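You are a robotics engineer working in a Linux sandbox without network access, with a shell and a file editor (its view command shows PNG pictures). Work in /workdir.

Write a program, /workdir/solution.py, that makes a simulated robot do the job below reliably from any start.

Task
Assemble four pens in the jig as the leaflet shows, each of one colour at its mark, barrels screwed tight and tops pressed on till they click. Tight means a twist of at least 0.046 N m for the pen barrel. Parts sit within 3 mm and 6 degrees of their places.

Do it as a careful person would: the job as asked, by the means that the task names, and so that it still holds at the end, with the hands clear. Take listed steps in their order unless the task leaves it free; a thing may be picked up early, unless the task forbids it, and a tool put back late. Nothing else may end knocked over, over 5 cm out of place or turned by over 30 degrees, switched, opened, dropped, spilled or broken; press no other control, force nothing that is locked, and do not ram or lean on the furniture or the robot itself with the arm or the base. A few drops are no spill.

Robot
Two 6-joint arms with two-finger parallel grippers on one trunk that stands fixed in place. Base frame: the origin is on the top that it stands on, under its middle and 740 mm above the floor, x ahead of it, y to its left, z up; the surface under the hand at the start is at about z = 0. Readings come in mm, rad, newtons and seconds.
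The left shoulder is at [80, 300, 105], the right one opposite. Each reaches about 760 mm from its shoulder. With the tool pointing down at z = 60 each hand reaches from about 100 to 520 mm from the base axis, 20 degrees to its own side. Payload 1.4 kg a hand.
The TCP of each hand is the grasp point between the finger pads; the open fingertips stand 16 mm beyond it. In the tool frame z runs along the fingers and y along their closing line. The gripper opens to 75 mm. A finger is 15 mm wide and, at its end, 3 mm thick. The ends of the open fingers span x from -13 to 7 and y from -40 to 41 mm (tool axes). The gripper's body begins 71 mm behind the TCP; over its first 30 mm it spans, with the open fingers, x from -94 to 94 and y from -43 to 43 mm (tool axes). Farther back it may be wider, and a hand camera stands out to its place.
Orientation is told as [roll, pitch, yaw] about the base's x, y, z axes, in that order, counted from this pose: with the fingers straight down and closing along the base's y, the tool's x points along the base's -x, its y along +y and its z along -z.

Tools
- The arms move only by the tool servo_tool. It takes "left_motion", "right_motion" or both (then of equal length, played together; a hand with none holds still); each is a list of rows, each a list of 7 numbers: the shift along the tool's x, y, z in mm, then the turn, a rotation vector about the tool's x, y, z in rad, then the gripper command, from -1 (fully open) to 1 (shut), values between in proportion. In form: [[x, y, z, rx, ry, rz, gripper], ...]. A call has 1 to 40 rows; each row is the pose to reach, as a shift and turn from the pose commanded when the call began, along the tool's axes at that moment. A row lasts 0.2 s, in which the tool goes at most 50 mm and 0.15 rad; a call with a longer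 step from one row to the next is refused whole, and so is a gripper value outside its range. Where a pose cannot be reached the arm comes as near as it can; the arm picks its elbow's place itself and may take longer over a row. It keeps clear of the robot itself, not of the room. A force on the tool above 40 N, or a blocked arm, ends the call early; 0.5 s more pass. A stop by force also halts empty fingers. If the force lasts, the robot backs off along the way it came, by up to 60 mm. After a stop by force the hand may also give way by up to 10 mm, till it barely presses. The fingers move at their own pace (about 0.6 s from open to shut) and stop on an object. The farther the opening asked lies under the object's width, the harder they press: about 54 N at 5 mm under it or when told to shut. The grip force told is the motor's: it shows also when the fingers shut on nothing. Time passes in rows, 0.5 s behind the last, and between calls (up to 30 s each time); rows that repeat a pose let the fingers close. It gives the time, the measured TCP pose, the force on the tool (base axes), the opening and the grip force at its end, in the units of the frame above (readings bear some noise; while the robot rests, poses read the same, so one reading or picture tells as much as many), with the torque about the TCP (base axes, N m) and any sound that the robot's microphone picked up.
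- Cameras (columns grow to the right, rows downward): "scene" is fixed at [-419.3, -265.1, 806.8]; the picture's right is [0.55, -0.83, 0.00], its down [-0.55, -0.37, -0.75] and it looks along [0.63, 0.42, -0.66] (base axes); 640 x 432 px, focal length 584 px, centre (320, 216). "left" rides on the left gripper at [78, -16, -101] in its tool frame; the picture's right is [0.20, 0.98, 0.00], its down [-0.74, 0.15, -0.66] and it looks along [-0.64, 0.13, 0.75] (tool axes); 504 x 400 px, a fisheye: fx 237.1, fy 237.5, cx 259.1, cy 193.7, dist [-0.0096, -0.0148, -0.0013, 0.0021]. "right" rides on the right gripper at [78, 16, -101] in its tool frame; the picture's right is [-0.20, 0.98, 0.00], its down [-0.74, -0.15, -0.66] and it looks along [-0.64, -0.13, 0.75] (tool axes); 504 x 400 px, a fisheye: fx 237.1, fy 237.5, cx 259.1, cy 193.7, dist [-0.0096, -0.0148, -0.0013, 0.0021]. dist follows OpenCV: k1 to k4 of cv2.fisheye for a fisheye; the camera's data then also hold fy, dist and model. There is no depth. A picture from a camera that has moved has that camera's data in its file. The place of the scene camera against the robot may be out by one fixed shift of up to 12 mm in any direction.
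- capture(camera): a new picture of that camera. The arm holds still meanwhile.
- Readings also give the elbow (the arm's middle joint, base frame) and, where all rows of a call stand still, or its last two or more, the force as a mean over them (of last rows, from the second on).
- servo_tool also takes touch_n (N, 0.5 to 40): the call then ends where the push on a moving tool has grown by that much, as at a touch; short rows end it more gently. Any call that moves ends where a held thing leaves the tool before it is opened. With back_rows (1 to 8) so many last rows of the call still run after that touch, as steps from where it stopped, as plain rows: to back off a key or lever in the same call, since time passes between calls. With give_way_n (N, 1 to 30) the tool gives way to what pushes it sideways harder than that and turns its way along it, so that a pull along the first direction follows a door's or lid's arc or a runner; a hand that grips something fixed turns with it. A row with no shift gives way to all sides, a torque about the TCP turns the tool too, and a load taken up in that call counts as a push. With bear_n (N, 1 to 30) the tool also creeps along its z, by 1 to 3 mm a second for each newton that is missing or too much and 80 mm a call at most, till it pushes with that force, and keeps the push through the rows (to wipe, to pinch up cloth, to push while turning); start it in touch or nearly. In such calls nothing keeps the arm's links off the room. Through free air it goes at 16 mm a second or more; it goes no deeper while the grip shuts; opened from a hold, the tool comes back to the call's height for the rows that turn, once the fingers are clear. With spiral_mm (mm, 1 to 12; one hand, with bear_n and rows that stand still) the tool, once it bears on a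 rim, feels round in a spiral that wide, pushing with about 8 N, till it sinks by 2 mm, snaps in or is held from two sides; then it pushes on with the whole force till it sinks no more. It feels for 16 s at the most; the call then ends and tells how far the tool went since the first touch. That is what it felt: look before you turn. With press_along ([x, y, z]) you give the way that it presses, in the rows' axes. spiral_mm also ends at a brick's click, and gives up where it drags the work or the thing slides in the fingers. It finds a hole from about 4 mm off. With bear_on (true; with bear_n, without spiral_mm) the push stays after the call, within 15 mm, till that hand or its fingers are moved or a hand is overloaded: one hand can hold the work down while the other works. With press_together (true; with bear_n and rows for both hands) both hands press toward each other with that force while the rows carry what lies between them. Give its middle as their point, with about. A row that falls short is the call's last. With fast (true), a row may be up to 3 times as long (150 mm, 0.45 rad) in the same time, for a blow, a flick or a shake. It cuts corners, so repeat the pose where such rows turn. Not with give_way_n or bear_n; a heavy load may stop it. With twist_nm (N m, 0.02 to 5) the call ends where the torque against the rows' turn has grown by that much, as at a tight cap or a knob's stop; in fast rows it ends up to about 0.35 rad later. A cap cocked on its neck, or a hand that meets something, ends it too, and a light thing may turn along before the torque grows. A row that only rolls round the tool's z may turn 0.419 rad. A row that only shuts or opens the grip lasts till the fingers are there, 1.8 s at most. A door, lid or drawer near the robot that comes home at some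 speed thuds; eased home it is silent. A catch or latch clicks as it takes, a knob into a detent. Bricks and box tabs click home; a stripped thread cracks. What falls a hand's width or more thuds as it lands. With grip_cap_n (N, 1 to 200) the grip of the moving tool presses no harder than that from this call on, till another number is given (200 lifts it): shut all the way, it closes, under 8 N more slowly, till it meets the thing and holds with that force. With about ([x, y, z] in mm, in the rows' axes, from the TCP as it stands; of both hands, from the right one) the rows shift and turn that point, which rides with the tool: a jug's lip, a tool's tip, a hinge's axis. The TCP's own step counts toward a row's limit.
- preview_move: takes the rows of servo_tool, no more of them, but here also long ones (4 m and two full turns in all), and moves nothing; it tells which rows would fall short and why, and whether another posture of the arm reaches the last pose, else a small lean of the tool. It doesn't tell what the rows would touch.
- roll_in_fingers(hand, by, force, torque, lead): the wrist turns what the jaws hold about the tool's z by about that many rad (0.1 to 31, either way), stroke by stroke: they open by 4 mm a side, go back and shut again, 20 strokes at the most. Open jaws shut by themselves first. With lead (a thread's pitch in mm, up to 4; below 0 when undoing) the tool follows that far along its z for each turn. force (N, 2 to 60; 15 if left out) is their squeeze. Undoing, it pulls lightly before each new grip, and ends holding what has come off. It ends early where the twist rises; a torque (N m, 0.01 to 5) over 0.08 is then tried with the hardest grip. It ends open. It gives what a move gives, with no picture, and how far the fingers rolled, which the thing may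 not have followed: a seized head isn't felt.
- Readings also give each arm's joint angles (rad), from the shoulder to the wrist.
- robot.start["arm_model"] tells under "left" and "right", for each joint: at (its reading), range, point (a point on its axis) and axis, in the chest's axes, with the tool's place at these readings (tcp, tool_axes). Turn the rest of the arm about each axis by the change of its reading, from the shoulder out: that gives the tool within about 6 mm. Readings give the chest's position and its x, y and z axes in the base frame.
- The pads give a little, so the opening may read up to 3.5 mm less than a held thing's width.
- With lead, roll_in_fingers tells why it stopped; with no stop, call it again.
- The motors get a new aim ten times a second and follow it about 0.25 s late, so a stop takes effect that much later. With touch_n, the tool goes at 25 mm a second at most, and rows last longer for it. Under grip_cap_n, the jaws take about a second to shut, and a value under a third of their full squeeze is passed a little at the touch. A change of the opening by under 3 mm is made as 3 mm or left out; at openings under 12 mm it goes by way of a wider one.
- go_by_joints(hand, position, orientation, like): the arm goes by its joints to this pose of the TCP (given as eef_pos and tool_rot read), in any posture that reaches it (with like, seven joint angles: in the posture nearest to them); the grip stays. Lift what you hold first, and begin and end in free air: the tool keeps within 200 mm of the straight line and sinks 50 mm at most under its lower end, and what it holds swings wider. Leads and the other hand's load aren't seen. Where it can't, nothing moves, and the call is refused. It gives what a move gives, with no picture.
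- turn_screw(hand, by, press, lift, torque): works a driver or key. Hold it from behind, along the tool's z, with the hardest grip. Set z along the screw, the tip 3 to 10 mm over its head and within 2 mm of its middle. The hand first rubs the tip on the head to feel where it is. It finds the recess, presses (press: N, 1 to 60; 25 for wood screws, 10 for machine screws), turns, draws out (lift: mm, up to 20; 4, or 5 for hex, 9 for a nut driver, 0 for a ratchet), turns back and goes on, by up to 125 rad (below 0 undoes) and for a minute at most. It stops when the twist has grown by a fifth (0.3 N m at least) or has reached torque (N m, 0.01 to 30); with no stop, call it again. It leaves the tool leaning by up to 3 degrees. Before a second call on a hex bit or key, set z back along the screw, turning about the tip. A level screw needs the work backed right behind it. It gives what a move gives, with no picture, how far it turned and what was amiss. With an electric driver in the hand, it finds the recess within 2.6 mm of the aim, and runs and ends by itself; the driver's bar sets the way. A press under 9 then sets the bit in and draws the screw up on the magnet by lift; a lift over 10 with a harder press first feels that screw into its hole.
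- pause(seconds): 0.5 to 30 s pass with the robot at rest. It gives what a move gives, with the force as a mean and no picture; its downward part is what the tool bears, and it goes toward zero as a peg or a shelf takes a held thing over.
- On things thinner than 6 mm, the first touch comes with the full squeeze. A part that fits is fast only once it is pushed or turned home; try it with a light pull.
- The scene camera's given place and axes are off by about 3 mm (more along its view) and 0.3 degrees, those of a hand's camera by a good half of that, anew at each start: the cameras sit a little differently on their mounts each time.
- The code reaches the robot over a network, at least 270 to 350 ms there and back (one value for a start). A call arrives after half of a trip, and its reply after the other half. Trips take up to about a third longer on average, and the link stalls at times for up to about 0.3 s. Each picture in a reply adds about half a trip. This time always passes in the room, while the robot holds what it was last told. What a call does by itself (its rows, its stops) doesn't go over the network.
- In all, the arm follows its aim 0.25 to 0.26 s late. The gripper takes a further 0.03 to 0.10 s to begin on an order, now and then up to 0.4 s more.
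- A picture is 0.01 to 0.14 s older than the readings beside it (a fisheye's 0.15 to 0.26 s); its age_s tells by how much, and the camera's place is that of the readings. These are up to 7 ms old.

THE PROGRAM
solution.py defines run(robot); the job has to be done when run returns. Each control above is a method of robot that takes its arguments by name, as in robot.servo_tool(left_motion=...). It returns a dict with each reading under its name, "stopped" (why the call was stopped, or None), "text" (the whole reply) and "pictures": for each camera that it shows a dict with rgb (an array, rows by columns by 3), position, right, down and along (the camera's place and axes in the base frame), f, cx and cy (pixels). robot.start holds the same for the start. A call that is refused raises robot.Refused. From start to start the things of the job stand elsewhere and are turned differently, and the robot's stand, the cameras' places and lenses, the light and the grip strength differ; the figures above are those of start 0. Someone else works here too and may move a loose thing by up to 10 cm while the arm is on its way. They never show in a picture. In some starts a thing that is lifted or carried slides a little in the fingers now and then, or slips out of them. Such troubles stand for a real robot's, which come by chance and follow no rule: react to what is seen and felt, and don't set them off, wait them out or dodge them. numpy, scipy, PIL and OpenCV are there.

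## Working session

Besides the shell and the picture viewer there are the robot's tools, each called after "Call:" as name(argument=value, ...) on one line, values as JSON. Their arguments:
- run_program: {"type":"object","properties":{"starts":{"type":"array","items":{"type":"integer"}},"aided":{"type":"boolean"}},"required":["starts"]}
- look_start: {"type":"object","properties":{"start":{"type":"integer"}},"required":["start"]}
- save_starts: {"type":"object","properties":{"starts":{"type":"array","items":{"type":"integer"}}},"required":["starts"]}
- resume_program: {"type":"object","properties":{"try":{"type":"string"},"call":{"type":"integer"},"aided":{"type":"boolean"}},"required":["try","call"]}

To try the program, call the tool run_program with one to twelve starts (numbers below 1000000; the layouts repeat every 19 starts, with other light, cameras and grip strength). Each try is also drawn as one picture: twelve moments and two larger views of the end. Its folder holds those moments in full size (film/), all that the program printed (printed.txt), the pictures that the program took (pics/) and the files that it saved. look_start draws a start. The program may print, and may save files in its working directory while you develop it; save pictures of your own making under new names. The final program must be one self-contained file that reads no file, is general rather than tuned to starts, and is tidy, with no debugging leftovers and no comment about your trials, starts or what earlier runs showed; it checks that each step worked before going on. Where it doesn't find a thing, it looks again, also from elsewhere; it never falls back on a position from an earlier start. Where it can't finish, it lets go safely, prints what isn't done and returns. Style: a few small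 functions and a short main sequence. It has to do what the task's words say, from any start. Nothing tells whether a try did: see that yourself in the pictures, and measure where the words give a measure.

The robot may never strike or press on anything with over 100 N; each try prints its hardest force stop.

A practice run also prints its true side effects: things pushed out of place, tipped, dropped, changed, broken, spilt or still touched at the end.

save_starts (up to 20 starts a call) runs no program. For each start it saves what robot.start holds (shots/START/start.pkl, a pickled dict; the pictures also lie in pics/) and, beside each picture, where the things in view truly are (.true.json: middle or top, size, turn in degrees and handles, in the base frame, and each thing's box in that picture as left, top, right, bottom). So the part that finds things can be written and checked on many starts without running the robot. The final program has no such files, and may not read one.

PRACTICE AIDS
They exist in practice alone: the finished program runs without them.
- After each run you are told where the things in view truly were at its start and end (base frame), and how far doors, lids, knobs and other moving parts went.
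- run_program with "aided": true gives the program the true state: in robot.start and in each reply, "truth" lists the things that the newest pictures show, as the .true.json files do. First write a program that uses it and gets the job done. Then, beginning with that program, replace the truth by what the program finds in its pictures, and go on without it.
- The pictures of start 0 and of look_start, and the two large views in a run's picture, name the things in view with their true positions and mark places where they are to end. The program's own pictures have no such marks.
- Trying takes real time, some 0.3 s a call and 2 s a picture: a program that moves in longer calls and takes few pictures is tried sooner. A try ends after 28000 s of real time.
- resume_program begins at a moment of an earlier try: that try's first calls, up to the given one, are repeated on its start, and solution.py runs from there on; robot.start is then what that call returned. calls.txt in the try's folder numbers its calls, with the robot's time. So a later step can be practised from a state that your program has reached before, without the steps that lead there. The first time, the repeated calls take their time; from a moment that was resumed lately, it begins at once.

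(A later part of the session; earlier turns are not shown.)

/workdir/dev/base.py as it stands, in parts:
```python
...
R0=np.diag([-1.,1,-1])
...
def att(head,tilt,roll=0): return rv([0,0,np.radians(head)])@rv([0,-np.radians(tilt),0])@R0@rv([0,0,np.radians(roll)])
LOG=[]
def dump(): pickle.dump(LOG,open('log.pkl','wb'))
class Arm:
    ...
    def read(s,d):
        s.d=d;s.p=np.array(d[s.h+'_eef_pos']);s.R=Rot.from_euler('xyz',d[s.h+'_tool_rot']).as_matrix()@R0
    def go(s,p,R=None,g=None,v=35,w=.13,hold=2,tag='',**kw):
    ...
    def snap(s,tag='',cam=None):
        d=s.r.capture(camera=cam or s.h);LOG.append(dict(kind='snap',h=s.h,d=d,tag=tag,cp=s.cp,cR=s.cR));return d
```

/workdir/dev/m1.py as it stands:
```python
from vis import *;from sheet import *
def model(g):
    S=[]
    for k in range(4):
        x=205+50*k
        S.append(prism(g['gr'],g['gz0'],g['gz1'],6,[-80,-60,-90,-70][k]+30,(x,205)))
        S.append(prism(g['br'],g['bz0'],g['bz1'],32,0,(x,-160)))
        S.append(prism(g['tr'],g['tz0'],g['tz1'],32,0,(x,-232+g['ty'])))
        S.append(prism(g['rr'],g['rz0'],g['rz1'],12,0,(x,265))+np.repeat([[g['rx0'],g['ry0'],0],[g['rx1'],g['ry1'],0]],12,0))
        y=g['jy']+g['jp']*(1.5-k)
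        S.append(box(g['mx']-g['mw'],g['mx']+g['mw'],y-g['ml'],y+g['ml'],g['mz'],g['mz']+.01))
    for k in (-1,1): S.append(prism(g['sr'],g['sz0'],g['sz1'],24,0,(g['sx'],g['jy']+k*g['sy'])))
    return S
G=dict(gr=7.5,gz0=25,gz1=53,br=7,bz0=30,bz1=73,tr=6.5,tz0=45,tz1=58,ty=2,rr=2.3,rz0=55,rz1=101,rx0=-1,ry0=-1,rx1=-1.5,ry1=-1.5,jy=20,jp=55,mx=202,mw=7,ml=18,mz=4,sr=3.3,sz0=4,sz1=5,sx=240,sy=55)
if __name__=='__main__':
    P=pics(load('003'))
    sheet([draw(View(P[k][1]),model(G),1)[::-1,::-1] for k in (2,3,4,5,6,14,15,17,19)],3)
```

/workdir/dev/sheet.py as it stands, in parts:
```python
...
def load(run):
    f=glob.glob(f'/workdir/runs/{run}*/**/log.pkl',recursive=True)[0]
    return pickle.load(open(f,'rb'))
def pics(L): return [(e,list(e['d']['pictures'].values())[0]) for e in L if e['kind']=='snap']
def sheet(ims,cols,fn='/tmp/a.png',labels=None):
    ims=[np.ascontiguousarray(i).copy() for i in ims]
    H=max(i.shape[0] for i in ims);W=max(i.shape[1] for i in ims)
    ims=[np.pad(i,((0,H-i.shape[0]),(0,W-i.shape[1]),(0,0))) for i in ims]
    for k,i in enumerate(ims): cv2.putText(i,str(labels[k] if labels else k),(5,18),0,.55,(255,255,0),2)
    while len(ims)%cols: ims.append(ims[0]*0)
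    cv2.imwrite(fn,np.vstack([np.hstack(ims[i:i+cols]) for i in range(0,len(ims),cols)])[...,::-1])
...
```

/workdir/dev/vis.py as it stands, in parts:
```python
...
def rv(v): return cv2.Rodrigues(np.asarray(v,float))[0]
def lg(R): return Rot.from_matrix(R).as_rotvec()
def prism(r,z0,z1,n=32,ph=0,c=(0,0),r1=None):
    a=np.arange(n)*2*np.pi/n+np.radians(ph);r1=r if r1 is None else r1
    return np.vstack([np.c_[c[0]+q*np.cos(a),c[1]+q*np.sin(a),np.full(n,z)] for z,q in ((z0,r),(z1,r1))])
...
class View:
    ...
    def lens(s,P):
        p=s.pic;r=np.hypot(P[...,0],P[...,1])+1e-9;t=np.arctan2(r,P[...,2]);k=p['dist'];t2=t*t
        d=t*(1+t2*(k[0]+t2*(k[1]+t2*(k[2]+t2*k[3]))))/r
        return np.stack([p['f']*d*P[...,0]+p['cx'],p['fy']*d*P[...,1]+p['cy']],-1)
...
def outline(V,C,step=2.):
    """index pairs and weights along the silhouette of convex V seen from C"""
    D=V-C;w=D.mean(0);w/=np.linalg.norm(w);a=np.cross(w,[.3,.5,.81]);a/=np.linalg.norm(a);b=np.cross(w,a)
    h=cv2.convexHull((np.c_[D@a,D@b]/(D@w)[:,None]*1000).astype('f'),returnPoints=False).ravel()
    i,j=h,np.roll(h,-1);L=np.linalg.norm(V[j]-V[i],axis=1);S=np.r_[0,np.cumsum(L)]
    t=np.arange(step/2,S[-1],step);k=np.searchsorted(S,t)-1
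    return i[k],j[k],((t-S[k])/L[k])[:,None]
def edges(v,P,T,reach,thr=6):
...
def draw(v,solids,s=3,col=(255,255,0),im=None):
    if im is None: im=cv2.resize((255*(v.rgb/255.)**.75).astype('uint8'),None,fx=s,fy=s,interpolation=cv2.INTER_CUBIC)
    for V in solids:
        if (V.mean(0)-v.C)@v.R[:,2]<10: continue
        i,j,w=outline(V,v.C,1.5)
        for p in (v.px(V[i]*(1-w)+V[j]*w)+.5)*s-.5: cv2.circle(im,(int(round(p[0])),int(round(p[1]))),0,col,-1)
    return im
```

View /tmp/a.png

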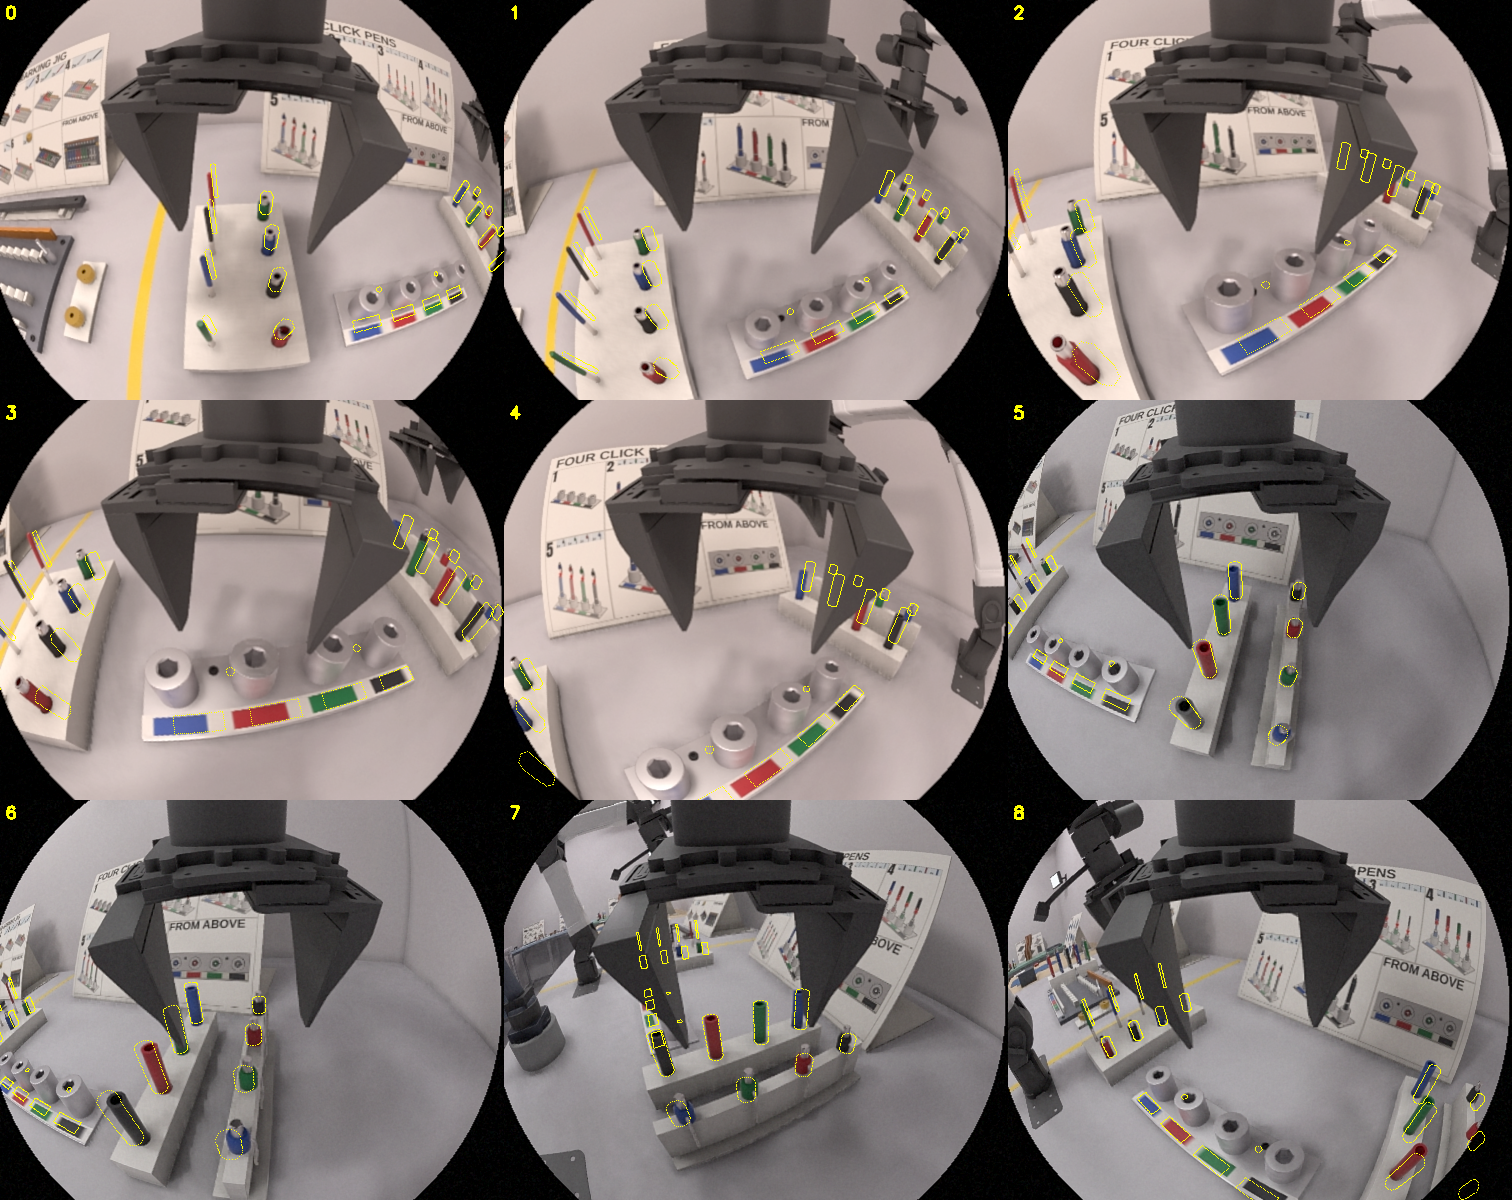

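```bash
cd /workdir/dev; cat >> vis.py <<'E'
def colours(rgb):
    f=cv2.GaussianBlur(rgb.astype('f'),(0,0),.8)+4
    g=f.mean(2);m=g>np.percentile(g,65)
    f=f/np.median(f[m],0);r,g,b=f.transpose(2,0,1)
    L=np.zeros(r.shape,'uint8')
    L[f.max(2)<.42]=4
    L[(b>1.35*g)&(b>1.5*r)&(b>.15)]=1;L[(r>1.7*g)&(r>1.6*b)&(r>.2)]=2;L[(g>1.35*r)&(g>1.2*b)&(g>.12)]=3
    return L
def coarse(v,P,col):
    v.lab=colours(v.rgb)
    D=np.array([np.minimum(cv2.distanceTransform((v.lab!=c).astype('uint8'),cv2.DIST_L2,5),14)-np.minimum(cv2.distanceTransform((v.lab==c).astype('uint8'),cv2.DIST_L2,5),4)+4 for c in (1,2,3)])
    k=col<4;P,col=P[k],col[k]
    def res(x):
        u=v.lens((P-v.C0-x[:3])@(v.R0@rv(x[3:])))
        return np.r_[map_coordinates(D,[col-1,u[:,1],u[:,0]],order=1,mode='nearest'),x[:3]/4,x[3:]/.04]
    rng=np.random.default_rng(0);X=rng.normal(size=(600,6))*[5,5,5,.04,.04,.04]
    X=X[np.argsort([np.abs(res(x)).sum() for x in X])[:5]]
    r=min((least_squares(res,x,x_scale=[5,5,5,.04,.04,.04],diff_step=None,loss='soft_l1',f_scale=3,max_nfev=30) for x in X),key=lambda r:r.cost)
    v.C,v.R=v.C0+r.x[:3],v.R0@rv(r.x[3:])
E
cat > m2.py <<'E'
from m1 import *
import scipy.sparse as sp
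B,Rd,Gn,K=1,2,3,4
col=np.array(sum([[[Rd,K,B,Gn][k],[K,Rd,Gn,B][k],[B,Gn,Rd,K][k],[Gn,B,K,Rd][k],[B,Rd,Gn,K][k]] for k in range(4)],[])+[K,K])
def fingermask(views):
    m=np.mean([colours(v.rgb)==4 for v in views],0)>.9
    return cv2.dilate(m.astype('uint8'),np.ones((9,9)))>0
def samples(v,S,reach):
    out=[]
    for n,V in enumerate(S):
        d=V.mean(0)-v.C
        if d@v.R[:,2]<10 or np.linalg.norm(d)>450: continue
        i,j,w=outline(V,v.C,1.5);P=V[i]*(1-w)+V[j]*w
        u,nn,ok=edges(v,P,V[j]-V[i],reach)
        q=np.clip(np.round(u-1.7*nn).astype(int),0,[503,399]);q2=np.clip(np.round(u+2.5*nn).astype(int),0,[503,399])
        ok&=~v.mask[q[:,1],q[:,0]]&(v.lab[q2[:,1],q2[:,0]]==0)
        if n<20 and n%5!=3: ok&=v.lab[q[:,1],q[:,0]]==col[n]
        if n<20 and n%5!=4: 
            h=len(V)//2
            if n%5 in(0,2): ok&=(i<h)!=(j<h)
        if ok.sum()>3: out.append((n,i[ok],j[ok],w[ok],u[ok],nn[ok]))
    return out
def resid(v,S,sm,x):
    P=np.vstack([S[n][i]*(1-w)+S[n][j]*w for n,i,j,w,u,nn in sm])
    return ((v.lens((P-v.C0-x[:3])@(v.R0@rv(x[3:])))-np.vstack([s[4] for s in sm]))*np.vstack([s[5] for s in sm])).sum(1)
def refine(v,S):
    for reach in (6,4,3,2):
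        v.sm=samples(v,S,reach);x=np.r_[v.C-v.C0,lg(v.R0.T@v.R)]
        r=least_squares(lambda x:np.r_[resid(v,S,v.sm,x),x[:3]/20,x[3:]/.1],x,x_scale=[1,1,1,.005,.005,.005],loss='cauchy',f_scale=reach/4)
        v.x=r.x;v.C,v.R=v.C0+r.x[:3],v.R0@rv(r.x[3:])
    v.rms=np.median(np.abs(r.fun))*1.48
if __name__=='__main__':
    P=pics(load('003'));A=[View(p) for e,p in P]
    for h in ('left','right'):
        vs=[v for v,(e,p) in zip(A,P) if e['h']==h];m=fingermask(vs)
        for v in vs: v.mask=m
    V=[A[k] for k in (1,2,3,4,5,6,13,14,15,16,17,18,19)];S=model(G)
    for v in V: coarse(v,np.array([s.mean(0) for s in S]),col)
    free=[k for k in G if k not in('bz1','gz0','gz1','tz0','tz1','sz0','sz1','rz1')]
    for it in range(4):
        for v in V: refine(v,model(G))
        def f(x):
            S=model({**G,**dict(zip(free,x))});y=x[len(free):].reshape(-1,6)
            return np.concatenate([resid(v,S,v.sm,a) for v,a in zip(V,y)])
        x=np.r_[[G[k] for k in free],np.ravel([v.x for v in V])]
        r=least_squares(f,x,x_scale='jac',loss='cauchy',f_scale=.5,max_nfev=12)
        G.update(zip(free,r.x))
        for v,a in zip(V,r.x[len(free):].reshape(-1,6)): v.C,v.R=v.C0+a[:3],v.R0@rv(a[3:])
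        print({k:round(float(x),2) for k,x in G.items()})
    for v in V: print((v.C-v.C0).round(1),np.degrees(lg(v.R@v.R0.T)).round(2),round(v.rms,2))
    pickle.dump((G,A),open('m2.pkl','wb'))
    sheet([draw(A[k],model(G),3)[::-1,::-1][500:1200] for k in (5,17)],1)
E
time python3 m2.py
```

```text
{'gr': 7.09, 'gz0': 25.0, 'gz1': 53.0, 'br': 6.34, 'bz0': 30.0, 'bz1': 73.0, 'tr': 6.31, 'tz0': 45.0, 'tz1': 58.0, 'ty': 2.2, 'rr': 2.57, 'rz0': 56.67, 'rz1': 101.0, 'rx0': -0.89, 'ry0': -0.81, 'rx1': -1.69, 'ry1': -1.61, 'jy': 19.96, 'jp': 55.98, 'mx': 201.19, 'mw': 6.63, 'ml': 18.94, 'mz': 4.63, 'sr': 3.3, 'sz0': 4.0, 'sz1': 5.0, 'sx': 241.08, 'sy': 54.97}
{'gr': 7.09, 'gz0': 25.0, 'gz1': 53.0, 'br': 6.34, 'bz0': 29.99, 'bz1': 73.0, 'tr': 6.32, 'tz0': 45.0, 'tz1': 58.0, 'ty': 2.2, 'rr': 2.58, 'rz0': 56.66, 'rz1': 101.0, 'rx0': -0.87, 'ry0': -0.78, 'rx1': -1.74, 'ry1': -1.6, 'jy': 19.99, 'jp': 56.01, 'mx': 201.18, 'mw': 6.62, 'ml': 18.99, 'mz': 4.65, 'sr': 3.65, 'sz0': 4.0, 'sz1': 5.0, 'sx': 242.53, 'sy': 55.73}
{'gr': 7.09, 'gz0': 25.0, 'gz1': 53.0, 'br': 6.34, 'bz0': 29.99, 'bz1': 73.0, 'tr': 6.32, 'tz0': 45.0, 'tz1': 58.0, 'ty': 2.2, 'rr': 2.58, 'rz0': 56.69, 'rz1': 101.0, 'rx0': -0.87, 'ry0': -0.79, 'rx1': -1.74, 'ry1': -1.62, 'jy': 19.98, 'jp': 56.02, 'mx': 201.18, 'mw': 6.62, 'ml': 18.99, 'mz': 4.67, 'sr': 3.87, 'sz0': 4.0, 'sz1': 5.0, 'sx': 242.72, 'sy': 55.79}
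{'gr': 7.09, 'gz0': 25.0, 'gz1': 53.0, 'br': 6.34, 'bz0': 29.99, 'bz1': 73.0, 'tr': 6.32, 'tz0': 45.0, 'tz1': 58.0, 'ty': 2.21, 'rr': 2.58, 'rz0': 56.66, 'rz1': 101.0, 'rx0': -0.87, 'ry0': -0.78, 'rx1': -1.76, 'ry1': -1.62, 'jy': 19.98, 'jp': 56.02, 'mx': 201.19, 'mw': 6.63, 'ml': 19.0, 'mz': 4.62, 'sr': 3.86, 'sz0': 4.0, 'sz1': 5.0, 'sx': 242.72, 'sy': 55.8}
[-4.9 -3.  -1.6] [ 0.16 -3.44 -0.3 ] 0.14
[-5.4 -3.6 -3.4] [ 0.12 -3.56 -0.24] 0.23
[-6.8 -6.6 -3.2] [-1.01 -3.07 -0.3 ] 0.2
[-6.2 -7.4 -1.8] [-1.24 -2.71 -0.07] 0.17
[-8.3 -6.5 -5.7] [-1.42 -3.23 -0.77] 0.15
[-7.  -8.  -2.9] [-1.44 -2.56 -0.05] 0.2
[-8.7  5.9  0.8] [-0.04 -1.54 -2.1 ] 0.17
[-9.2  6.1  0.1] [-0.48 -2.11 -2.21] 0.16
[-8.9  6.1  0.7] [ 0.13 -1.38 -2.11] 0.13
[-9.   6.3  0. ] [ 0.18 -1.5  -2.1 ] 0.11
[-10.3  -0.3   3.9] [-0.61 -0.84 -2.25] 0.14
[-9.5  5.5  0.7] [ 0.16 -1.3  -2.19] 0.13
[-12.    3.4   0.2] [ 0.42 -1.22 -2.31] 0.2
real	0m19.353s
user	0m23.565s
sys	0m0.361s
```

View /tmp/a.png

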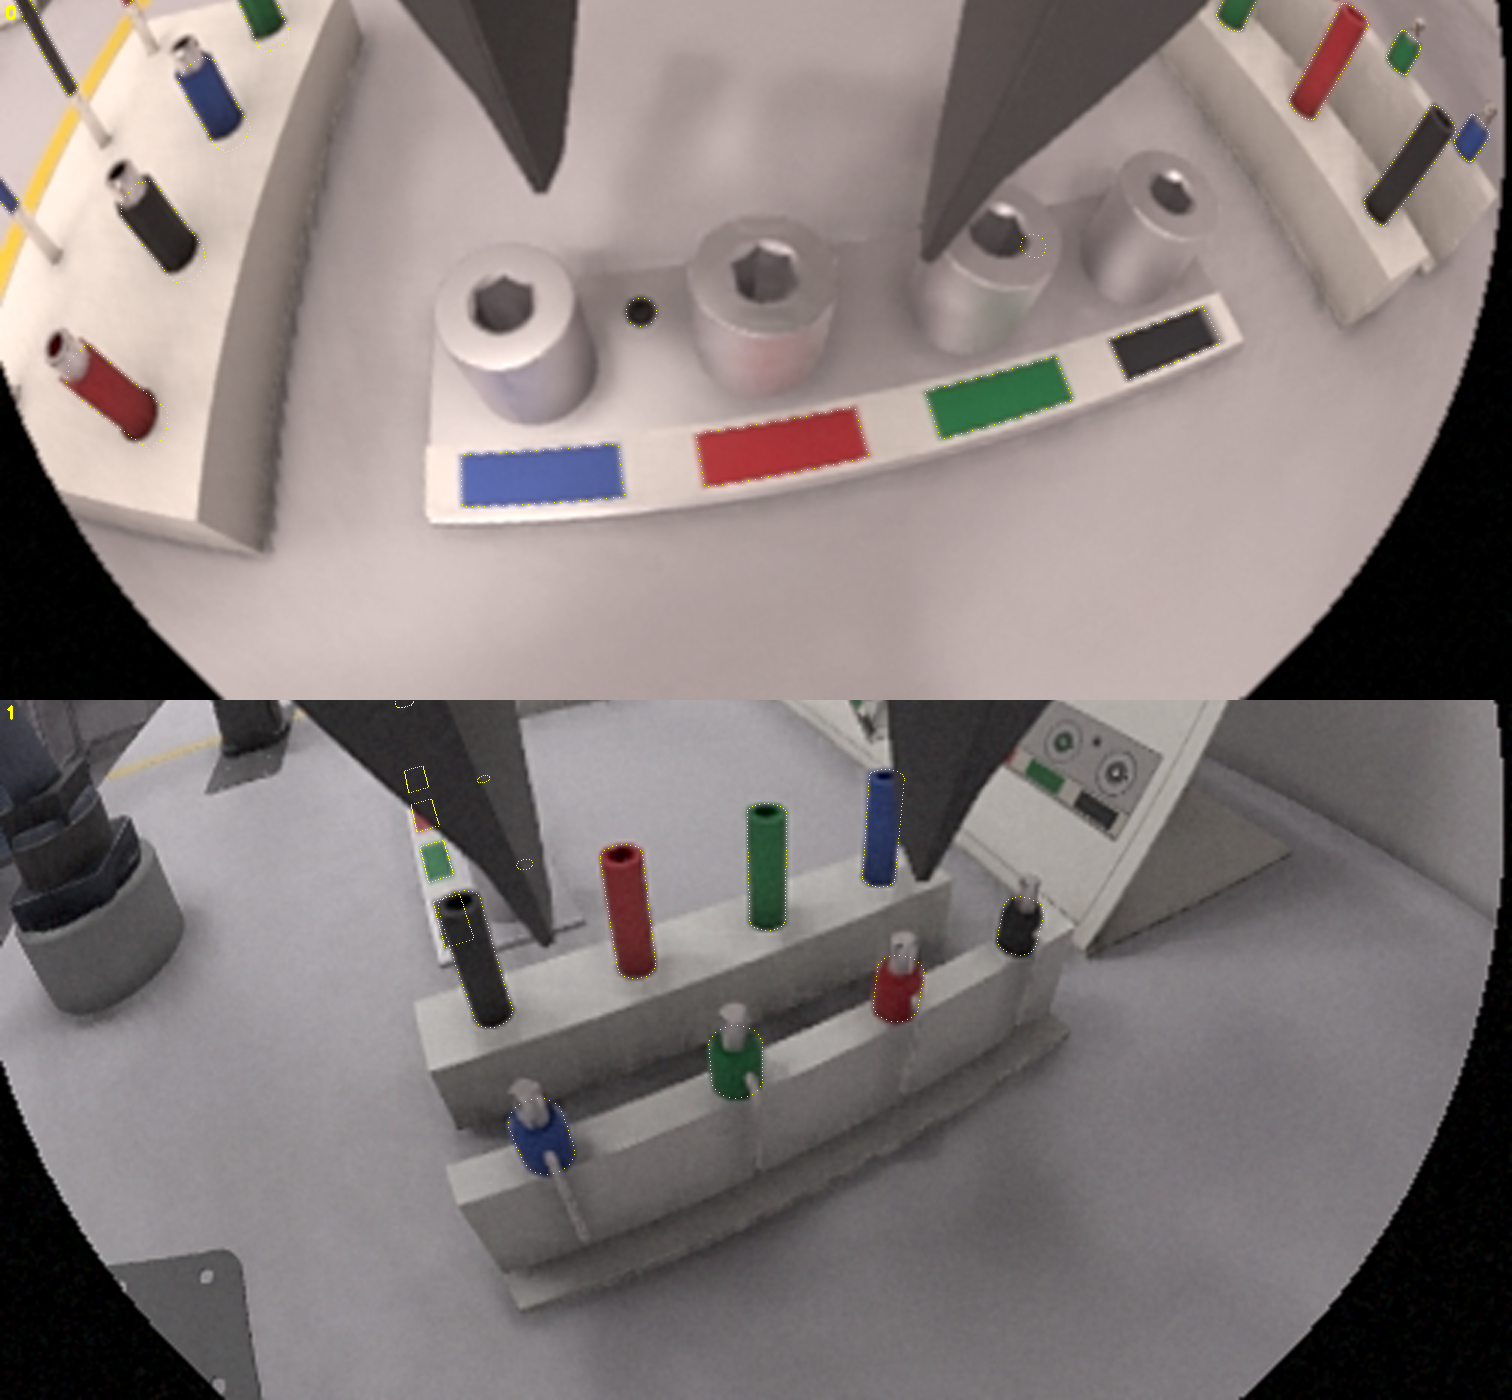

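```bash
cd /workdir/dev; cat > a1.py <<'E'
from m2 import *;import kin
np.set_printoptions(suppress=True,linewidth=200)
st=pickle.load(open('../shots/0/start.pkl','rb'));L=load('003');G,A=pickle.load(open('m2.pkl','rb'))
I=[0,1,3,4,5,6];k=0
for e in L:
    h=e['h'];m=st['arm_model'][h]
    if e['kind']=='go':
        d=e['d'];q=np.array(d[h+'_joint angles']);p,R=kin.fk(m,q);Rm=Rot.from_euler('xyz',d[h+'_tool_rot']).as_matrix()@kin.R0
        qc=kin.ik(m,e['cp'],e['cR']);qm=kin.ik(m,np.array(d[h+'_eef_pos']),Rm)
        print(h[0],(p-d[h+'_eef_pos']).round(1),'q',qm.round(2),'lag',((qm-qc)*1000).round(0),end=' ')
    else:
        v=A[k];k+=1
        Rt=Rm.T@v.R0;ct=Rm.T@(v.C0-d[h+'_eef_pos'])
        if hasattr(v,'x'):
            R=v.R@Rt.T;p=v.C-R@ct
            print('true-read',(p-d[h+'_eef_pos']).round(1),((kin.ik(m,p,R)-qm)*1000).round(0),end='')
        print(ct.round(1))
v=A[5];im=draw(v,[prism(16,4,34,40,0,(230,20+56*(1.5-k))) for k in range(4)]+[prism(7.6,34,34.01,6,0,(230,20+56*(1.5-k))) for k in range(4)],5)
v2=A[19];im2=draw(v2,[prism(16,4,34,40,0,(230,20+56*(1.5-k))) for k in range(4)]+[prism(7.6,34,34.01,6,0,(230,20+56*(1.5-k))) for k in range(4)],5)
sheet([im[::-1,::-1][1100:1700,650:2100],im2[::-1,::-1][1300:1950,550:1700]],1)
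E
python3 a1.py
```

```text
l [-0.1 -0.2 -0.1] q [0.01 0.01 1.63 1.25 1.56 0.02] lag [ -3.   3.   3.   1. -12.  -1.] [  77.8  -14.7 -100.6]
l [-0.3 -0.3 -0.2] q [ 0.25 -0.07  1.74  1.29  1.57  0.07] lag [-11.   7.  -4. -13. -11. -12.] true-read [ 0.  -3.2  4.3] [ 24. -47.  27. -37.  22.  15.][  78.   -15.  -100.5]
l [ 0.1  0.2 -0.2] q [ 0.32 -0.13  1.84  1.42  1.58  0.07] lag [-10.   8. -10.  -8.   5.  -3.] true-read [ 0.7 -3.8  1.8] [ 31. -44.  22. -35.  24.  26.][  78.1  -14.8 -100.6]
l [-0.1 -0.1  0.2] q [ 0.74 -0.04  1.75  1.28  1.6   0.21] lag [ -9.  -8.   7.  17. -11. -13.] true-read [-2.4 -8.5  2.2] [ 45. -30.  19. -39.  31.  34.][  78.3  -15.1 -101.2]
l [-0.2 -0.   0.1] q [ 0.86 -0.15  2.13  0.83  1.59  0.09] lag [-12.  25. -29.  20. -10.   9.] true-read [-3.1 -9.   3.8] [ 48. -26.  14. -34.  38.  36.][  78.6  -14.8 -100.8]
l [ 0.3 -0.2  0.3] q [0.86 0.25 1.76 1.12 1.58 0.49] lag [  4. -19.  23. -14.  11. -12.] true-read [ -3.1 -10.   -0.6] [ 42. -28.  29. -56.  29.  27.][  78.1  -15.2 -100.7]
l [-0.2 -0.1  0. ] q [0.94 0.06 1.82 0.93 1.58 0.08] lag [ -5.  21. -21.  20. -10.  15.] true-read [-4.1 -9.8  2.6] [ 41. -21.  19. -44.  35.  30.][  78.3  -15.3 -101. ]
l [ 0.   0.1 -0. ] q [ 0.71 -0.07  1.73  0.91  1.89  0.41] lag [ -2.  15.  15.  16. -19. -19.] [  78.1  -15.1 -100.8]
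l [-0.3 -0.2  0.6] q [ 0.59 -0.06  1.9   0.55  1.86  0.31] lag [-10. -16. -16.  20.  -5.   0.] [  77.8  -15.1 -100.4]
l [-0.1  0.   0.2] q [0.8  0.13 1.81 0.52 1.93 0.4 ] lag [ -6. -11.  17.  18. -16.  -7.] [  78.2  -14.8 -101. ]
l [ 0.5 -0.1  0.6] q [0.89 0.13 1.46 1.04 1.93 0.54] lag [ -2. -19.  28. -19.  11.  -5.] [  78.3  -15.1 -101.1]
l [0.3 0.2 0.1] q [ 0.03 -0.24  1.8   1.22  1.59  0.03] lag [  3.  15. -17.  -5.   8.  10.] [  78.   -14.3 -100.9]
r [0.3 0.  0.4] q [0.02 0.02 1.62 1.25 1.57 0.02] lag [ -2.  10. -10.   8.  -7.  -2.] [ 77.1  14.2 -99.7]
r [-0.1  0.2  0.1] q [ 0.39 -0.03  1.74  1.25  1.58  0.12] lag [-3.  7. -7. -9. -9. -8.] true-read [-6.1  2.3  3.4] [ 22. -39.  24.  -8.  22.  56.][  77.8   14.6 -100.2]
r [-0.   0.  -0.4] q [ 0.48 -0.06  1.87  1.33  1.58  0.06] lag [-12.  23. -17. -13.   7.   6.] true-read [-4.9  2.2  2.9] [ 27. -38.  19.  -8.  26.  66.][ 77.6  14.4 -99.9]
r [ 0.2 -0.3 -0.1] q [ 0.35 -0.41  2.24  0.97  1.58 -0.  ] lag [ 11.   8. -13.  16.  12.  11.] true-read [-6.5  2.3  3.3] [ 33. -45.  16.   7.  30.  63.][ 77.8  14.4 -99.4]
r [ 0.1 -0.3 -0.2] q [ 0.35 -0.41  2.14  1.06  1.58 -0.  ] lag [ 12.   5.  17. -14.  13.  11.] true-read [-6.5  2.5  2.9] [ 34. -44.  17.   3.  31.  64.][  78.3   14.  -100.2]
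r [ 0.2 -0.5  0.1] q [ 0.28 -0.35  2.14  1.14  1.28 -1.  ] lag [  7. -10.  -5. -11.  12.  14.] true-read [-5.4 -2.9  3.5] [  9. -40.  12.   4.  24.  45.][  79.5   14.5 -100.3]
r [0.3 0.  0.1] q [ 0.33 -0.39  2.06  1.14  1.56 -0.03] lag [ -8.  13.  18. -17. -10. -16.] true-read [-7.1  1.6  3.1] [ 28. -43.  16.   5.  27.  61.][ 77.8  14.5 -99.6]
r [-0.2 -0.1 -0.2] q [0.96 0.06 1.66 1.08 1.6  0.09] lag [ -2. -10.   4.  12.  -4.   9.] true-read [-7.7  0.5  2.5] [ 31. -30.  24. -10.  37.  63.][  78.9   14.6 -100.2]
r [-0.4  0.2 -0.4] q [ 0.71 -0.07  2.    0.57  2.03  0.53] lag [  6.  14. -12.   8. -14. -14.] [ 77.7  14.8 -99.6]
r [-0.1  0.2  0.4] q [ 0.67 -0.02  1.62  0.87  2.03  0.51] lag [  3. -16.  28. -26.   6.   3.] [  78.1   14.2 -100. ]
r [-0.4 -0.4 -0.1] q [ 0.04 -0.24  1.81  1.21  1.59  0.05] lag [ 17.  16. -15. -15.  14.  24.] [  77.6   14.1 -100. ]
```

View /tmp/a.png

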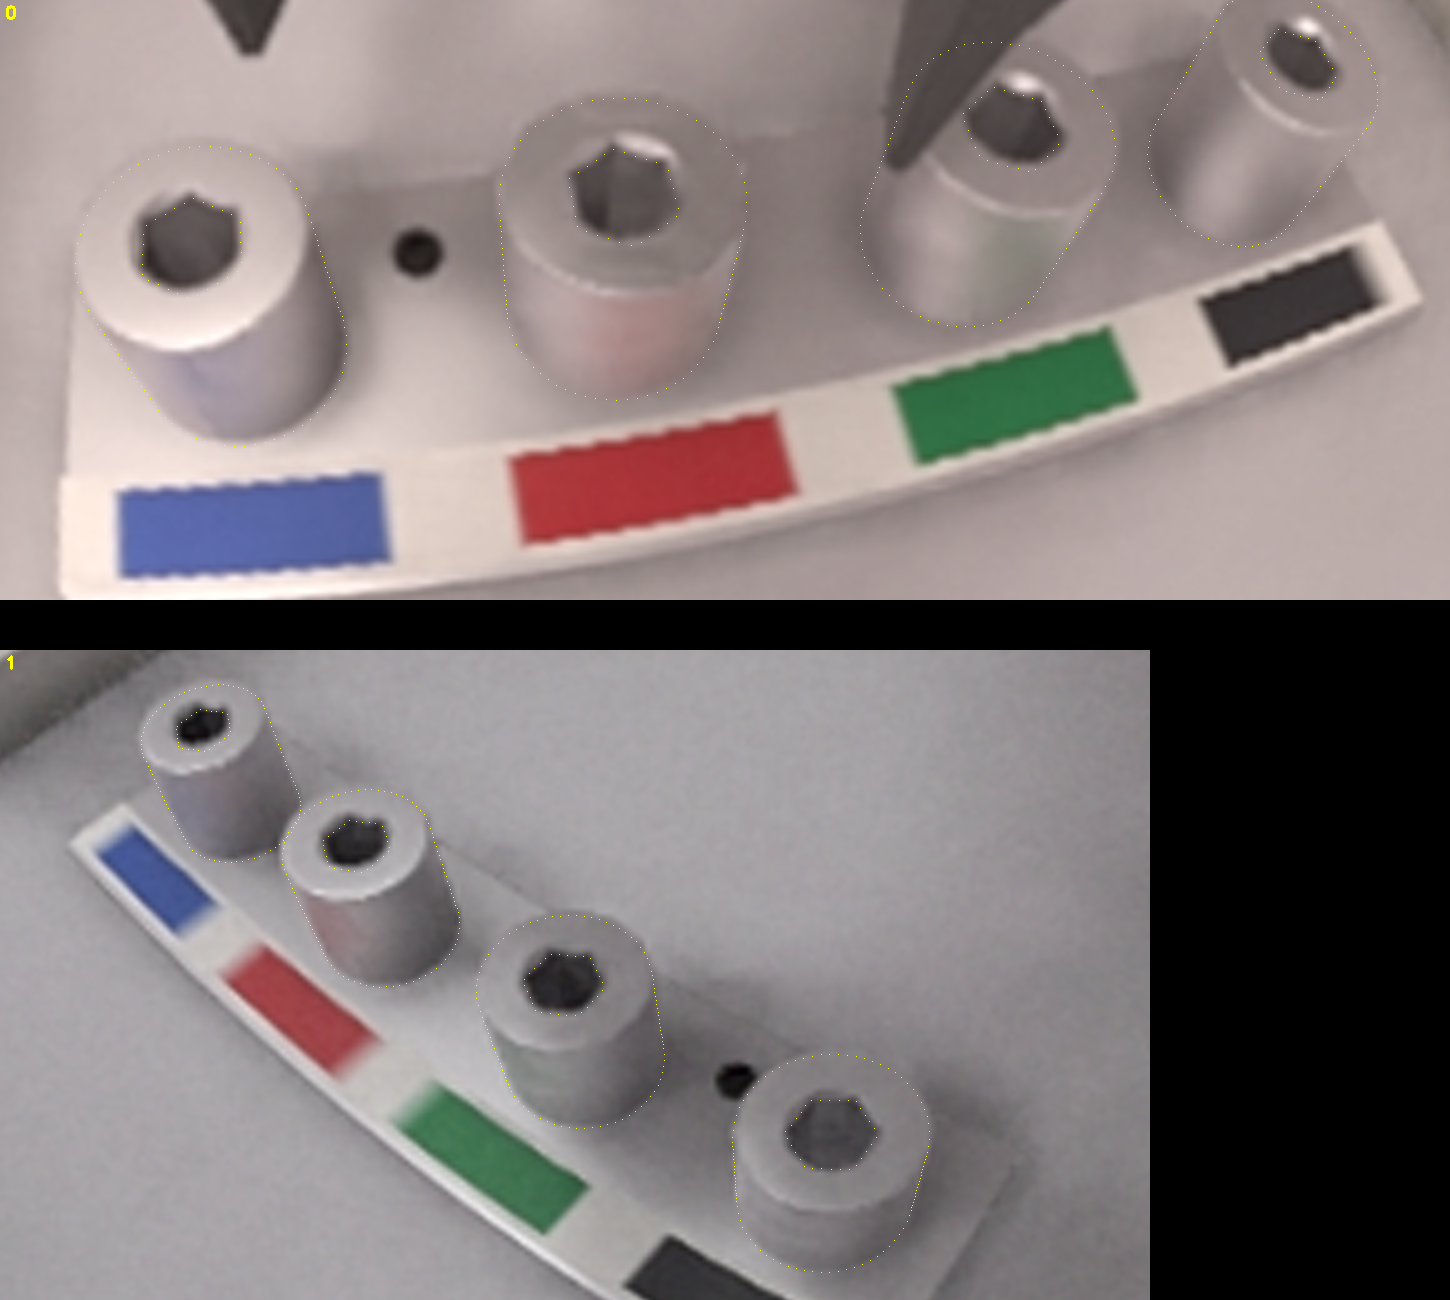

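```bash
cd /workdir; cat >> dev/base.py <<'E'
JI=[0,1,3,4,5,6]
def fk(m,q):
    p=np.array(m['tcp'],float);R=Rot.from_matrix(np.array(m['tool_axes']).T).as_matrix()
    for k in range(5,-1,-1):
        i=JI[k];Q=rv(np.array(m['axis'][i])*(q[k]-m['at'][i]));c=np.array(m['point'][i])
        p=Q@(p-c)+c;R=Q@R
    return p+(0,0,105),R
def ik(m,p,R):
    from scipy.optimize import least_squares
    def f(x):
        a,b=fk(m,x);return np.r_[a-p,200*lg(b@R.T)]
    return least_squares(f,np.array(m['at'])[JI]).x
def play(s,qs,tag='',**kw):
    m=s.r.start['arm_model'][s.h];rows=[]
    for q in qs:
        p,R=fk(m,q);rows.append([*map(float,s.cR.T@(p-s.cp)),*map(float,lg(s.cR.T@R)),s.g])
    d=s.r.servo_tool(**{s.h+'_motion':rows},**kw);s.cp,s.cR=p,R;s.read(d)
    LOG.append(dict(kind='go',h=s.h,cp=s.cp,cR=s.cR,d=d,tag=tag))
E
cat dev/base.py - > solution.py <<'E'
def run(robot):
    L,Rr=Arm(robot,'left'),Arm(robot,'right');m=robot.start['arm_model']['left']
    try:
        L.go([350,295,170],att(0,15));L.go([290,100,150],att(-35,15));L.go([280,70,110],att(-35,15),hold=5)
        q0=ik(m,L.cp,L.cR);sg=np.array([1,1,-1,1,1,1])
        for k,a in enumerate([*range(0,40,4),*range(40,-40,-4),*range(-40,41,4)]):
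            play(L,[q0+sg*a/1000]*3,'ramp')
            if k%2==0: L.snap('ramp')
        for t in (1,3,8):
            d=robot.pause(seconds=t);LOG.append(dict(kind='go',h='left',cp=L.cp,cR=L.cR,d=d,tag='pause'))
        db=np.array([12,20,25,18,11,13])/1000
        for off in (0,4,8,6,5,-3):
            q=q0+sg*off/1000
            play(L,[q+sg*db*a*s for a,s in zip(np.linspace(1.8,.3,10),[1,-1]*5) for _ in range(2)]+[q]*2,'dither');L.snap('dither')
        for off in (0,4,8,6,5,-3):
            q=q0+sg*off/1000
            play(L,[q+sg*db*a*s for a,s in zip(np.linspace(2.2,.3,20),[1,-1]*10)]+[q]*2,'dither1');L.snap('dither1')
        for g in (-.5,0,.3,.6,1):
            L.go(L.cp,g=g,hold=4);L.snap('g');print(g,L.d['left_grip_width'],L.d['left_gripper_force'])
    finally: dump()
E
cat > dev/a2.py <<'E'
from m2 import *;from base import *
np.set_printoptions(suppress=True,linewidth=200)
st=pickle.load(open('../shots/0/start.pkl','rb'));L=load(sys.argv[1]);G,A=pickle.load(open('m2.pkl','rb'));S=model(G)
q0=None;last=None
for e in L[3:]:
    h=e['h'];m=st['arm_model'][h]
    if e['kind']=='go':
        d=e['d'];Rm=Rot.from_euler('xyz',d[h+'_tool_rot']).as_matrix()@R0
        qc=ik(m,e['cp'],e['cR']);qm=ik(m,np.array(d[h+'_eef_pos']),Rm)
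        if q0 is None:q0=qc
        print('\n',e['tag'][:3],round((qc-q0)[0]*1000),((qm-q0)*1000).round().astype(int),np.array(d['left_mean force']).round(1),d['left_ft_torque'][2],end=' ')
    else:
        v=View(d_:=e['d']['pictures'][h]);v.mask=A[0].mask
        Rt=np.array([[.2,.98,0],[-.74,.15,-.66],[-.64,.13,.75]]).T
        if last is None: coarse(v,np.array([s.mean(0) for s in S]),col);Rt0=Rm.T@v.R0;ct=Rm.T@(v.C0-d[h+'_eef_pos'])
        else: v.lab=colours(v.rgb);v.C,v.R=v.C0+last[:3],v.R0@rv(last[3:])
        refine(v,S);last=v.x
        R=v.R@Rt0.T;p=v.C-R@ct;Rr=v.R0@Rt0.T;pr=v.C0-Rr@ct
        print('true-read',((ik(m,p,R)-ik(m,pr,Rr))*1000).round().astype(int),(p-pr).round(1),end='')
E
```

```text
(no output)
```

Call:
run_program(starts=[0])

```text
start 0: the program ran to its end; ended at 185 s after 117 calls; force stops 0; side effects: none; picture: runs/004_start0/film.png
truly, at the start (base frame, mm): pen grip middle [305.0, 205.0, 33.0], turned -90.0 degrees; ink refill middle [254.0, 264.0, 52.0], turned -90.0 degrees; pen grip middle [205.0, 205.0, 33.0], turned -80.0 degrees; ink refill middle [354.0, 264.0, 52.0], turned -90.0 degrees; pen grip middle [355.0, 205.0, 33.0], turned -70.0 degrees; pen grip middle [255.0, 205.0, 33.0], turned -60.0 degrees; ink refill middle [304.0, 264.0, 52.0], turned -90.0 degrees; pen barrel middle [355.0, -160.0, 38.0], turned -90.0 degrees; pen top middle [205.0, -232.0, 42.0], turned -90.0 degrees; pen barrel middle [255.0, -160.0, 38.0], turned -90.0 degrees; pen top middle [305.0, -232.0, 42.0], turned -90.0 degrees; pen barrel middle [305.0, -160.0, 38.0], turned -90.0 degrees; pen top middle [255.0, -232.0, 42.0], turned -90.0 degrees; pen barrel middle [205.0, -160.0, 38.0], turned -90.0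 degrees; pen top middle [355.0, -232.0, 42.0], turned -90.0 degrees; large thumb nut middle [280.0, 430.0, 16.0], turned 90.0 degrees
truly, at the end (base frame, mm): pen grip middle [305.0, 205.0, 33.0], turned -90.0 degrees; ink refill middle [254.0, 264.0, 52.0], turned -90.0 degrees; pen grip middle [205.0, 205.0, 33.0], turned -80.0 degrees; ink refill middle [354.0, 264.0, 52.0], turned -90.0 degrees; pen grip middle [355.0, 205.0, 33.0], turned -70.0 degrees; pen grip middle [255.0, 205.0, 33.0], turned -60.0 degrees; ink refill middle [304.0, 264.0, 52.0], turned -90.0 degrees; pen barrel middle [355.0, -160.0, 38.0], turned -90.0 degrees; pen top middle [205.0, -232.0, 42.0], turned -90.0 degrees; pen barrel middle [255.0, -160.0, 38.0], turned -90.0 degrees; pen top middle [305.0, -232.0, 42.0], turned -90.0 degrees; pen barrel middle [305.0, -160.0, 38.0], turned -90.0 degrees; pen top middle [255.0, -232.0, 42.0], turned -90.0 degrees; pen barrel middle [205.0, -160.0, 38.0], turned -90.0 degrees; pen top middle [355.0, -232.0, 42.0], turned -90.0 degrees; leaflet middle [544.0, -29.0, 133.0], turned -99.0 degrees
 left t 1.7 cmd [350. 295. 170.] err [-0.5 -1.  -1.6] [-0.67  0.39 -0.06] F [4.8, 1.9, 3.2] None []
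 left t 4.1 cmd [290. 100. 150.] err [-5.5  3.1 -0.6] [ 0.23  1.29 -0.67] F [-4.5, 5.5, -3.9] None []
 left t 6.3 cmd [280.  70. 110.] err [ 0.2 -0.4  8. ] [-0.96  0.17 -0.48] F [1.7, 1.0, 2.6] None []
 left t 174.7 cmd [280.4  70.5 110.1] err [-0.5  0.5 -1.1] [0.55 0.33 0.06] F [1.1, -1.4, 1.0] None []
-0.5 56.0 0.0
 left t 177.2 cmd [280.4  70.5 110.1] err [-0.5  0.5 -1.1] [0.55 0.33 0.06] F [1.5, -0.6, 0.3] None []
0 38.0 0.1
 left t 179.7 cmd [280.4  70.5 110.1] err [-0.5  0.5 -1.1] [0.55 0.33 0.06] F [0.4, 0.0, 1.1] None []
0.3 26.0 0.1
 left t 182.1 cmd [280.4  70.5 110.1] err [-0.5  0.5 -1.1] [0.55 0.33 0.06] F [0.4, -0.4, 0.2] None []
0.6 15.0 0.0
 left t 184.6 cmd [280.4  70.5 110.1] err [-0.5  0.5 -1.1] [0.55 0.33 0.06] F [0.2, -1.2, -0.5] None []
1 0.0 41.8
```

```bash
cd /workdir/dev; python3 a2.py 004
```

```text
 ram 0 [ -7  -7 -22  21 -18 -11] [1.3 0.6 2.9] -0.08 true-read [ 36 -26  19 -40  29  24] [-2.4 -8.9  3.6]
 ram 4 [ -7  -2 -22  21 -13  -8] [0.2 2.  2. ] -0.08 
 ram 8 [ -5  -2 -22  21 -11  -5] [0.1 2.3 1.6] -0.08 true-read [ 37 -26  20 -41  30  25] [-2.5 -8.8  3.4]
 ram 12 [  7   1 -22  21   3   5] [-0.2  2.6  0.7] -0.1 
 ram 16 [  7   1 -21  20   3   5] [-0.6  2.6  1.1] -0.07 true-read [ 37 -25  20 -40  30  26] [-2.6 -9.1  3.3]
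 ram 20 [ 12   2 -22  21   7   7] [-0.8  2.7  0.5] -0.12 
 ram 24 [ 17   3 -22  21  10  12] [-0.5  2.6  1.5] -0.03 true-read [ 36 -26  22 -42  28  25] [-2.7 -8.8  3.1]
 ram 28 [ 20  12 -21  22  17  20] [-1.2  4.2 -0.9] -0.08 
 ram 32 [ 21  17 -23  23  16  21] [-1.9  4.6 -1.4] -0.09 true-read [ 37 -26  21 -41  29  26] [-2.7 -9.   3. ]
 ram 36 [ 22  20 -22  21  18  22] [-2.4  4.8 -2.3] -0.04 
 ram 40 [ 27  25 -24  24  21  28] [-2.6  5.4 -2.3] -0.09 true-read [ 36 -29  21 -44  28  26] [-2.2 -9.5  3.9]
 ram 36 [ 28  29 -23  28  23  28] [-3.4  5.2 -3.4] -0.05 
 ram 32 [ 29  29 -24  28  23  29] [-2.2  3.3 -1.9] -0.03 true-read [ 38 -25  20 -41  29  27] [-2.9 -9.3  2.7]
 ram 28 [ 27  29 -24  28  23  28] [-1.9  2.1 -1.7] 0.02 
 ram 24 [ 24  29 -24  28  22  29] [ 0.1 -1.   0.2] 0.05 true-read [ 42 -25  22 -42  31  27] [ -3.9 -10.1   2.6]
 ram 20 [ 24  29 -24  28  21  28] [ 0.  -1.2  0. ] 0.1 
 ram 16 [ 23  29 -24  26  21  23] [ 1.9 -4.4  1.5] 0.06 true-read [ 43 -24  20 -41  32  27] [ -3.8 -10.1   2.6]
 ram 12 [ 19  28 -24  26  20  19] [ 1.3 -3.6  1.1] 0.12 
 ram 8 [ 11  27 -19  19  15  17] [ 3.6 -6.2  2.7] 0.07 true-read [ 43 -25  20 -42  33  27] [ -3.7 -10.3   2.9]
 ram 4 [ 11  27 -19  19  15  17] [ 3.2 -5.6  2. ] 0.07 
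 ram 0 [  4  19 -17  18   5   6] [ 4. -6.  3.] 0.06 true-read [ 43 -25  19 -40  34  27] [ -3.6 -10.    3.2]
 ram -4 [  3  18 -15  17   5   6] [ 3.7 -6.   2.7] 0.07 
 ram -8 [-2 12 -7  9 -1 -1] [ 3.6 -6.   2.8] 0.08 true-read [ 44 -25  20 -41  34  27] [ -3.7 -10.    3. ]
 ram -12 [-5  7 -5  4 -2 -2] [ 3.7 -6.   2.4] 0.05 
 ram -16 [-13   0   0   0 -10 -12] [ 4.  -6.1  2.7] 0.05 true-read [ 43 -26  21 -41  34  26] [-3.6 -9.7  3.2]
 ram -20 [-16   0   2  -1 -11 -15] [ 3.  -5.2  2.4] 0.09 
 ram -24 [-16  -1   2  -1 -11 -16] [ 2.9 -4.7  2.2] 0.09 true-read [ 43 -26  20 -40  34  26] [-3.3 -9.7  3.2]
 ram -28 [-23  -5  12 -14 -19 -21] [ 3.9 -5.9  2.6] 0.08 
 ram -32 [-25  -9  13 -16 -26 -25] [ 3.6 -5.9  2.7] 0.09 true-read [ 43 -26  20 -40  34  26] [-3.4 -9.7  3.5]
 ram -36 [-29  -9  13 -16 -27 -29] [ 3.6 -6.3  2.5] 0.05 
 ram -40 [-30 -19  25 -26 -28 -30] [ 3.8 -5.8  2.5] 0.07 true-read [ 43 -25  18 -39  34  25] [-3.2 -9.7  3.6]
 ram -36 [-30 -19  25 -26 -27 -28] [ 4.1 -5.6  2.5] 0.03 
 ram -32 [-29 -21  23 -24 -25 -29] [ 3.  -4.4  1.5] 0.0 true-read [ 42 -27  20 -40  33  25] [-3.2 -9.5  3.6]
 ram -28 [-27 -21  23 -24 -25 -29] [ 1.7 -1.4  0.4] -0.03 
 ram -24 [-25 -22  24 -24 -25 -28] [ 0.1  0.6 -0.7] 0.02 true-read [ 38 -27  22 -42  32  24] [-2.4 -8.7  3.1]
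 ram -20 [-25 -21  23 -24 -25 -28] [-0.4  0.6 -0.8] -0.06 
 ram -16 [-23 -22  23 -23 -24 -23] [-1.   2.4 -1.7] -0.05 true-read [ 37 -27  21 -40  31  24] [-2.4 -8.4  3.6]
 ram -12 [-24 -21  24 -24 -23 -22] [-1.2  3.2 -1.8] -0.05 
 ram -8 [-17 -20  24 -20 -21 -22] [-2.8  5.6 -2.8] -0.06 true-read [ 36 -27  21 -41  30  24] [-2.3 -8.6  3.4]
 ram -4 [-11 -20  22 -18 -19 -15] [-2.8  5.8 -3.1] -0.11 
 ram 0 [-11 -16  20 -11 -14 -13] [-3.8  6.2 -3.6] -0.1 true-read [ 38 -27  22 -42  31  26] [-2.6 -8.9  3.1]
 ram 4 [ -9 -13  17 -10 -14 -11] [-3.9  6.3 -3.8] -0.07 
 ram 8 [-5 -4  7  1 -9 -3] [-3.5  5.9 -3.9] -0.09 true-read [ 37 -27  21 -41  30  26] [-2.7 -8.9  3.3]
 ram 12 [-4 -4  7  1 -9 -2] [-3.7  6.  -3.6] -0.09 
 ram 16 [ 8 -3  7  2  3  5] [-3.3  5.5 -3.5] -0.07 true-read [ 37 -26  20 -41  30  25] [-2.5 -9.   3.1]
 ram 20 [12  3  4  6  7 11] [-3.5  6.3 -3.6] -0.06 
 ram 24 [15  8 -4 11  8 15] [-3.8  6.7 -4.1] -0.07 true-read [ 37 -25  20 -41  29  25] [-2.6 -8.9  3. ]
 ram 28 [15  8 -4 11  8 15] [-3.6  6.  -3.6] -0.07 
 ram 32 [ 18  12 -10  19  12  19] [-3.2  5.2 -3.1] -0.07 true-read [ 37 -26  21 -42  29  26] [-2.8 -9.   2.7]
 ram 36 [ 26  19 -14  26  23  22] [-3.8  6.3 -3.9] -0.07 
 ram 40 [ 28  19 -17  29  23  25] [-3.7  6.3 -4.1] -0.06 true-read [ 38 -25  20 -41  30  26] [-2.7 -9.3  3.1]
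 pau 40 [ 28  18 -17  27  24  25] [-3.5  6.2 -3.6] -0.06 
 pau 40 [ 29  19 -18  28  22  26] [-3.3  6.  -3.3] -0.07 
 pau 40 [ 30  21 -22  27  22  26] [-2.8  5.3 -2.7] -0.09 Traceback (most recent call last):
  File "/workdir/dev/a2.py", line 11, in <module>
    print('\n',e['tag'][:3],round((qc-q0)[0]*1000),((qm-q0)*1000).round().astype(int),np.array(d['left_mean force']).round(1),d['left_ft_torque'][2],end=' ')
                                                                                               ~^^^^^^^^^^^^^^^^^^^
KeyError: 'left_mean force'
```

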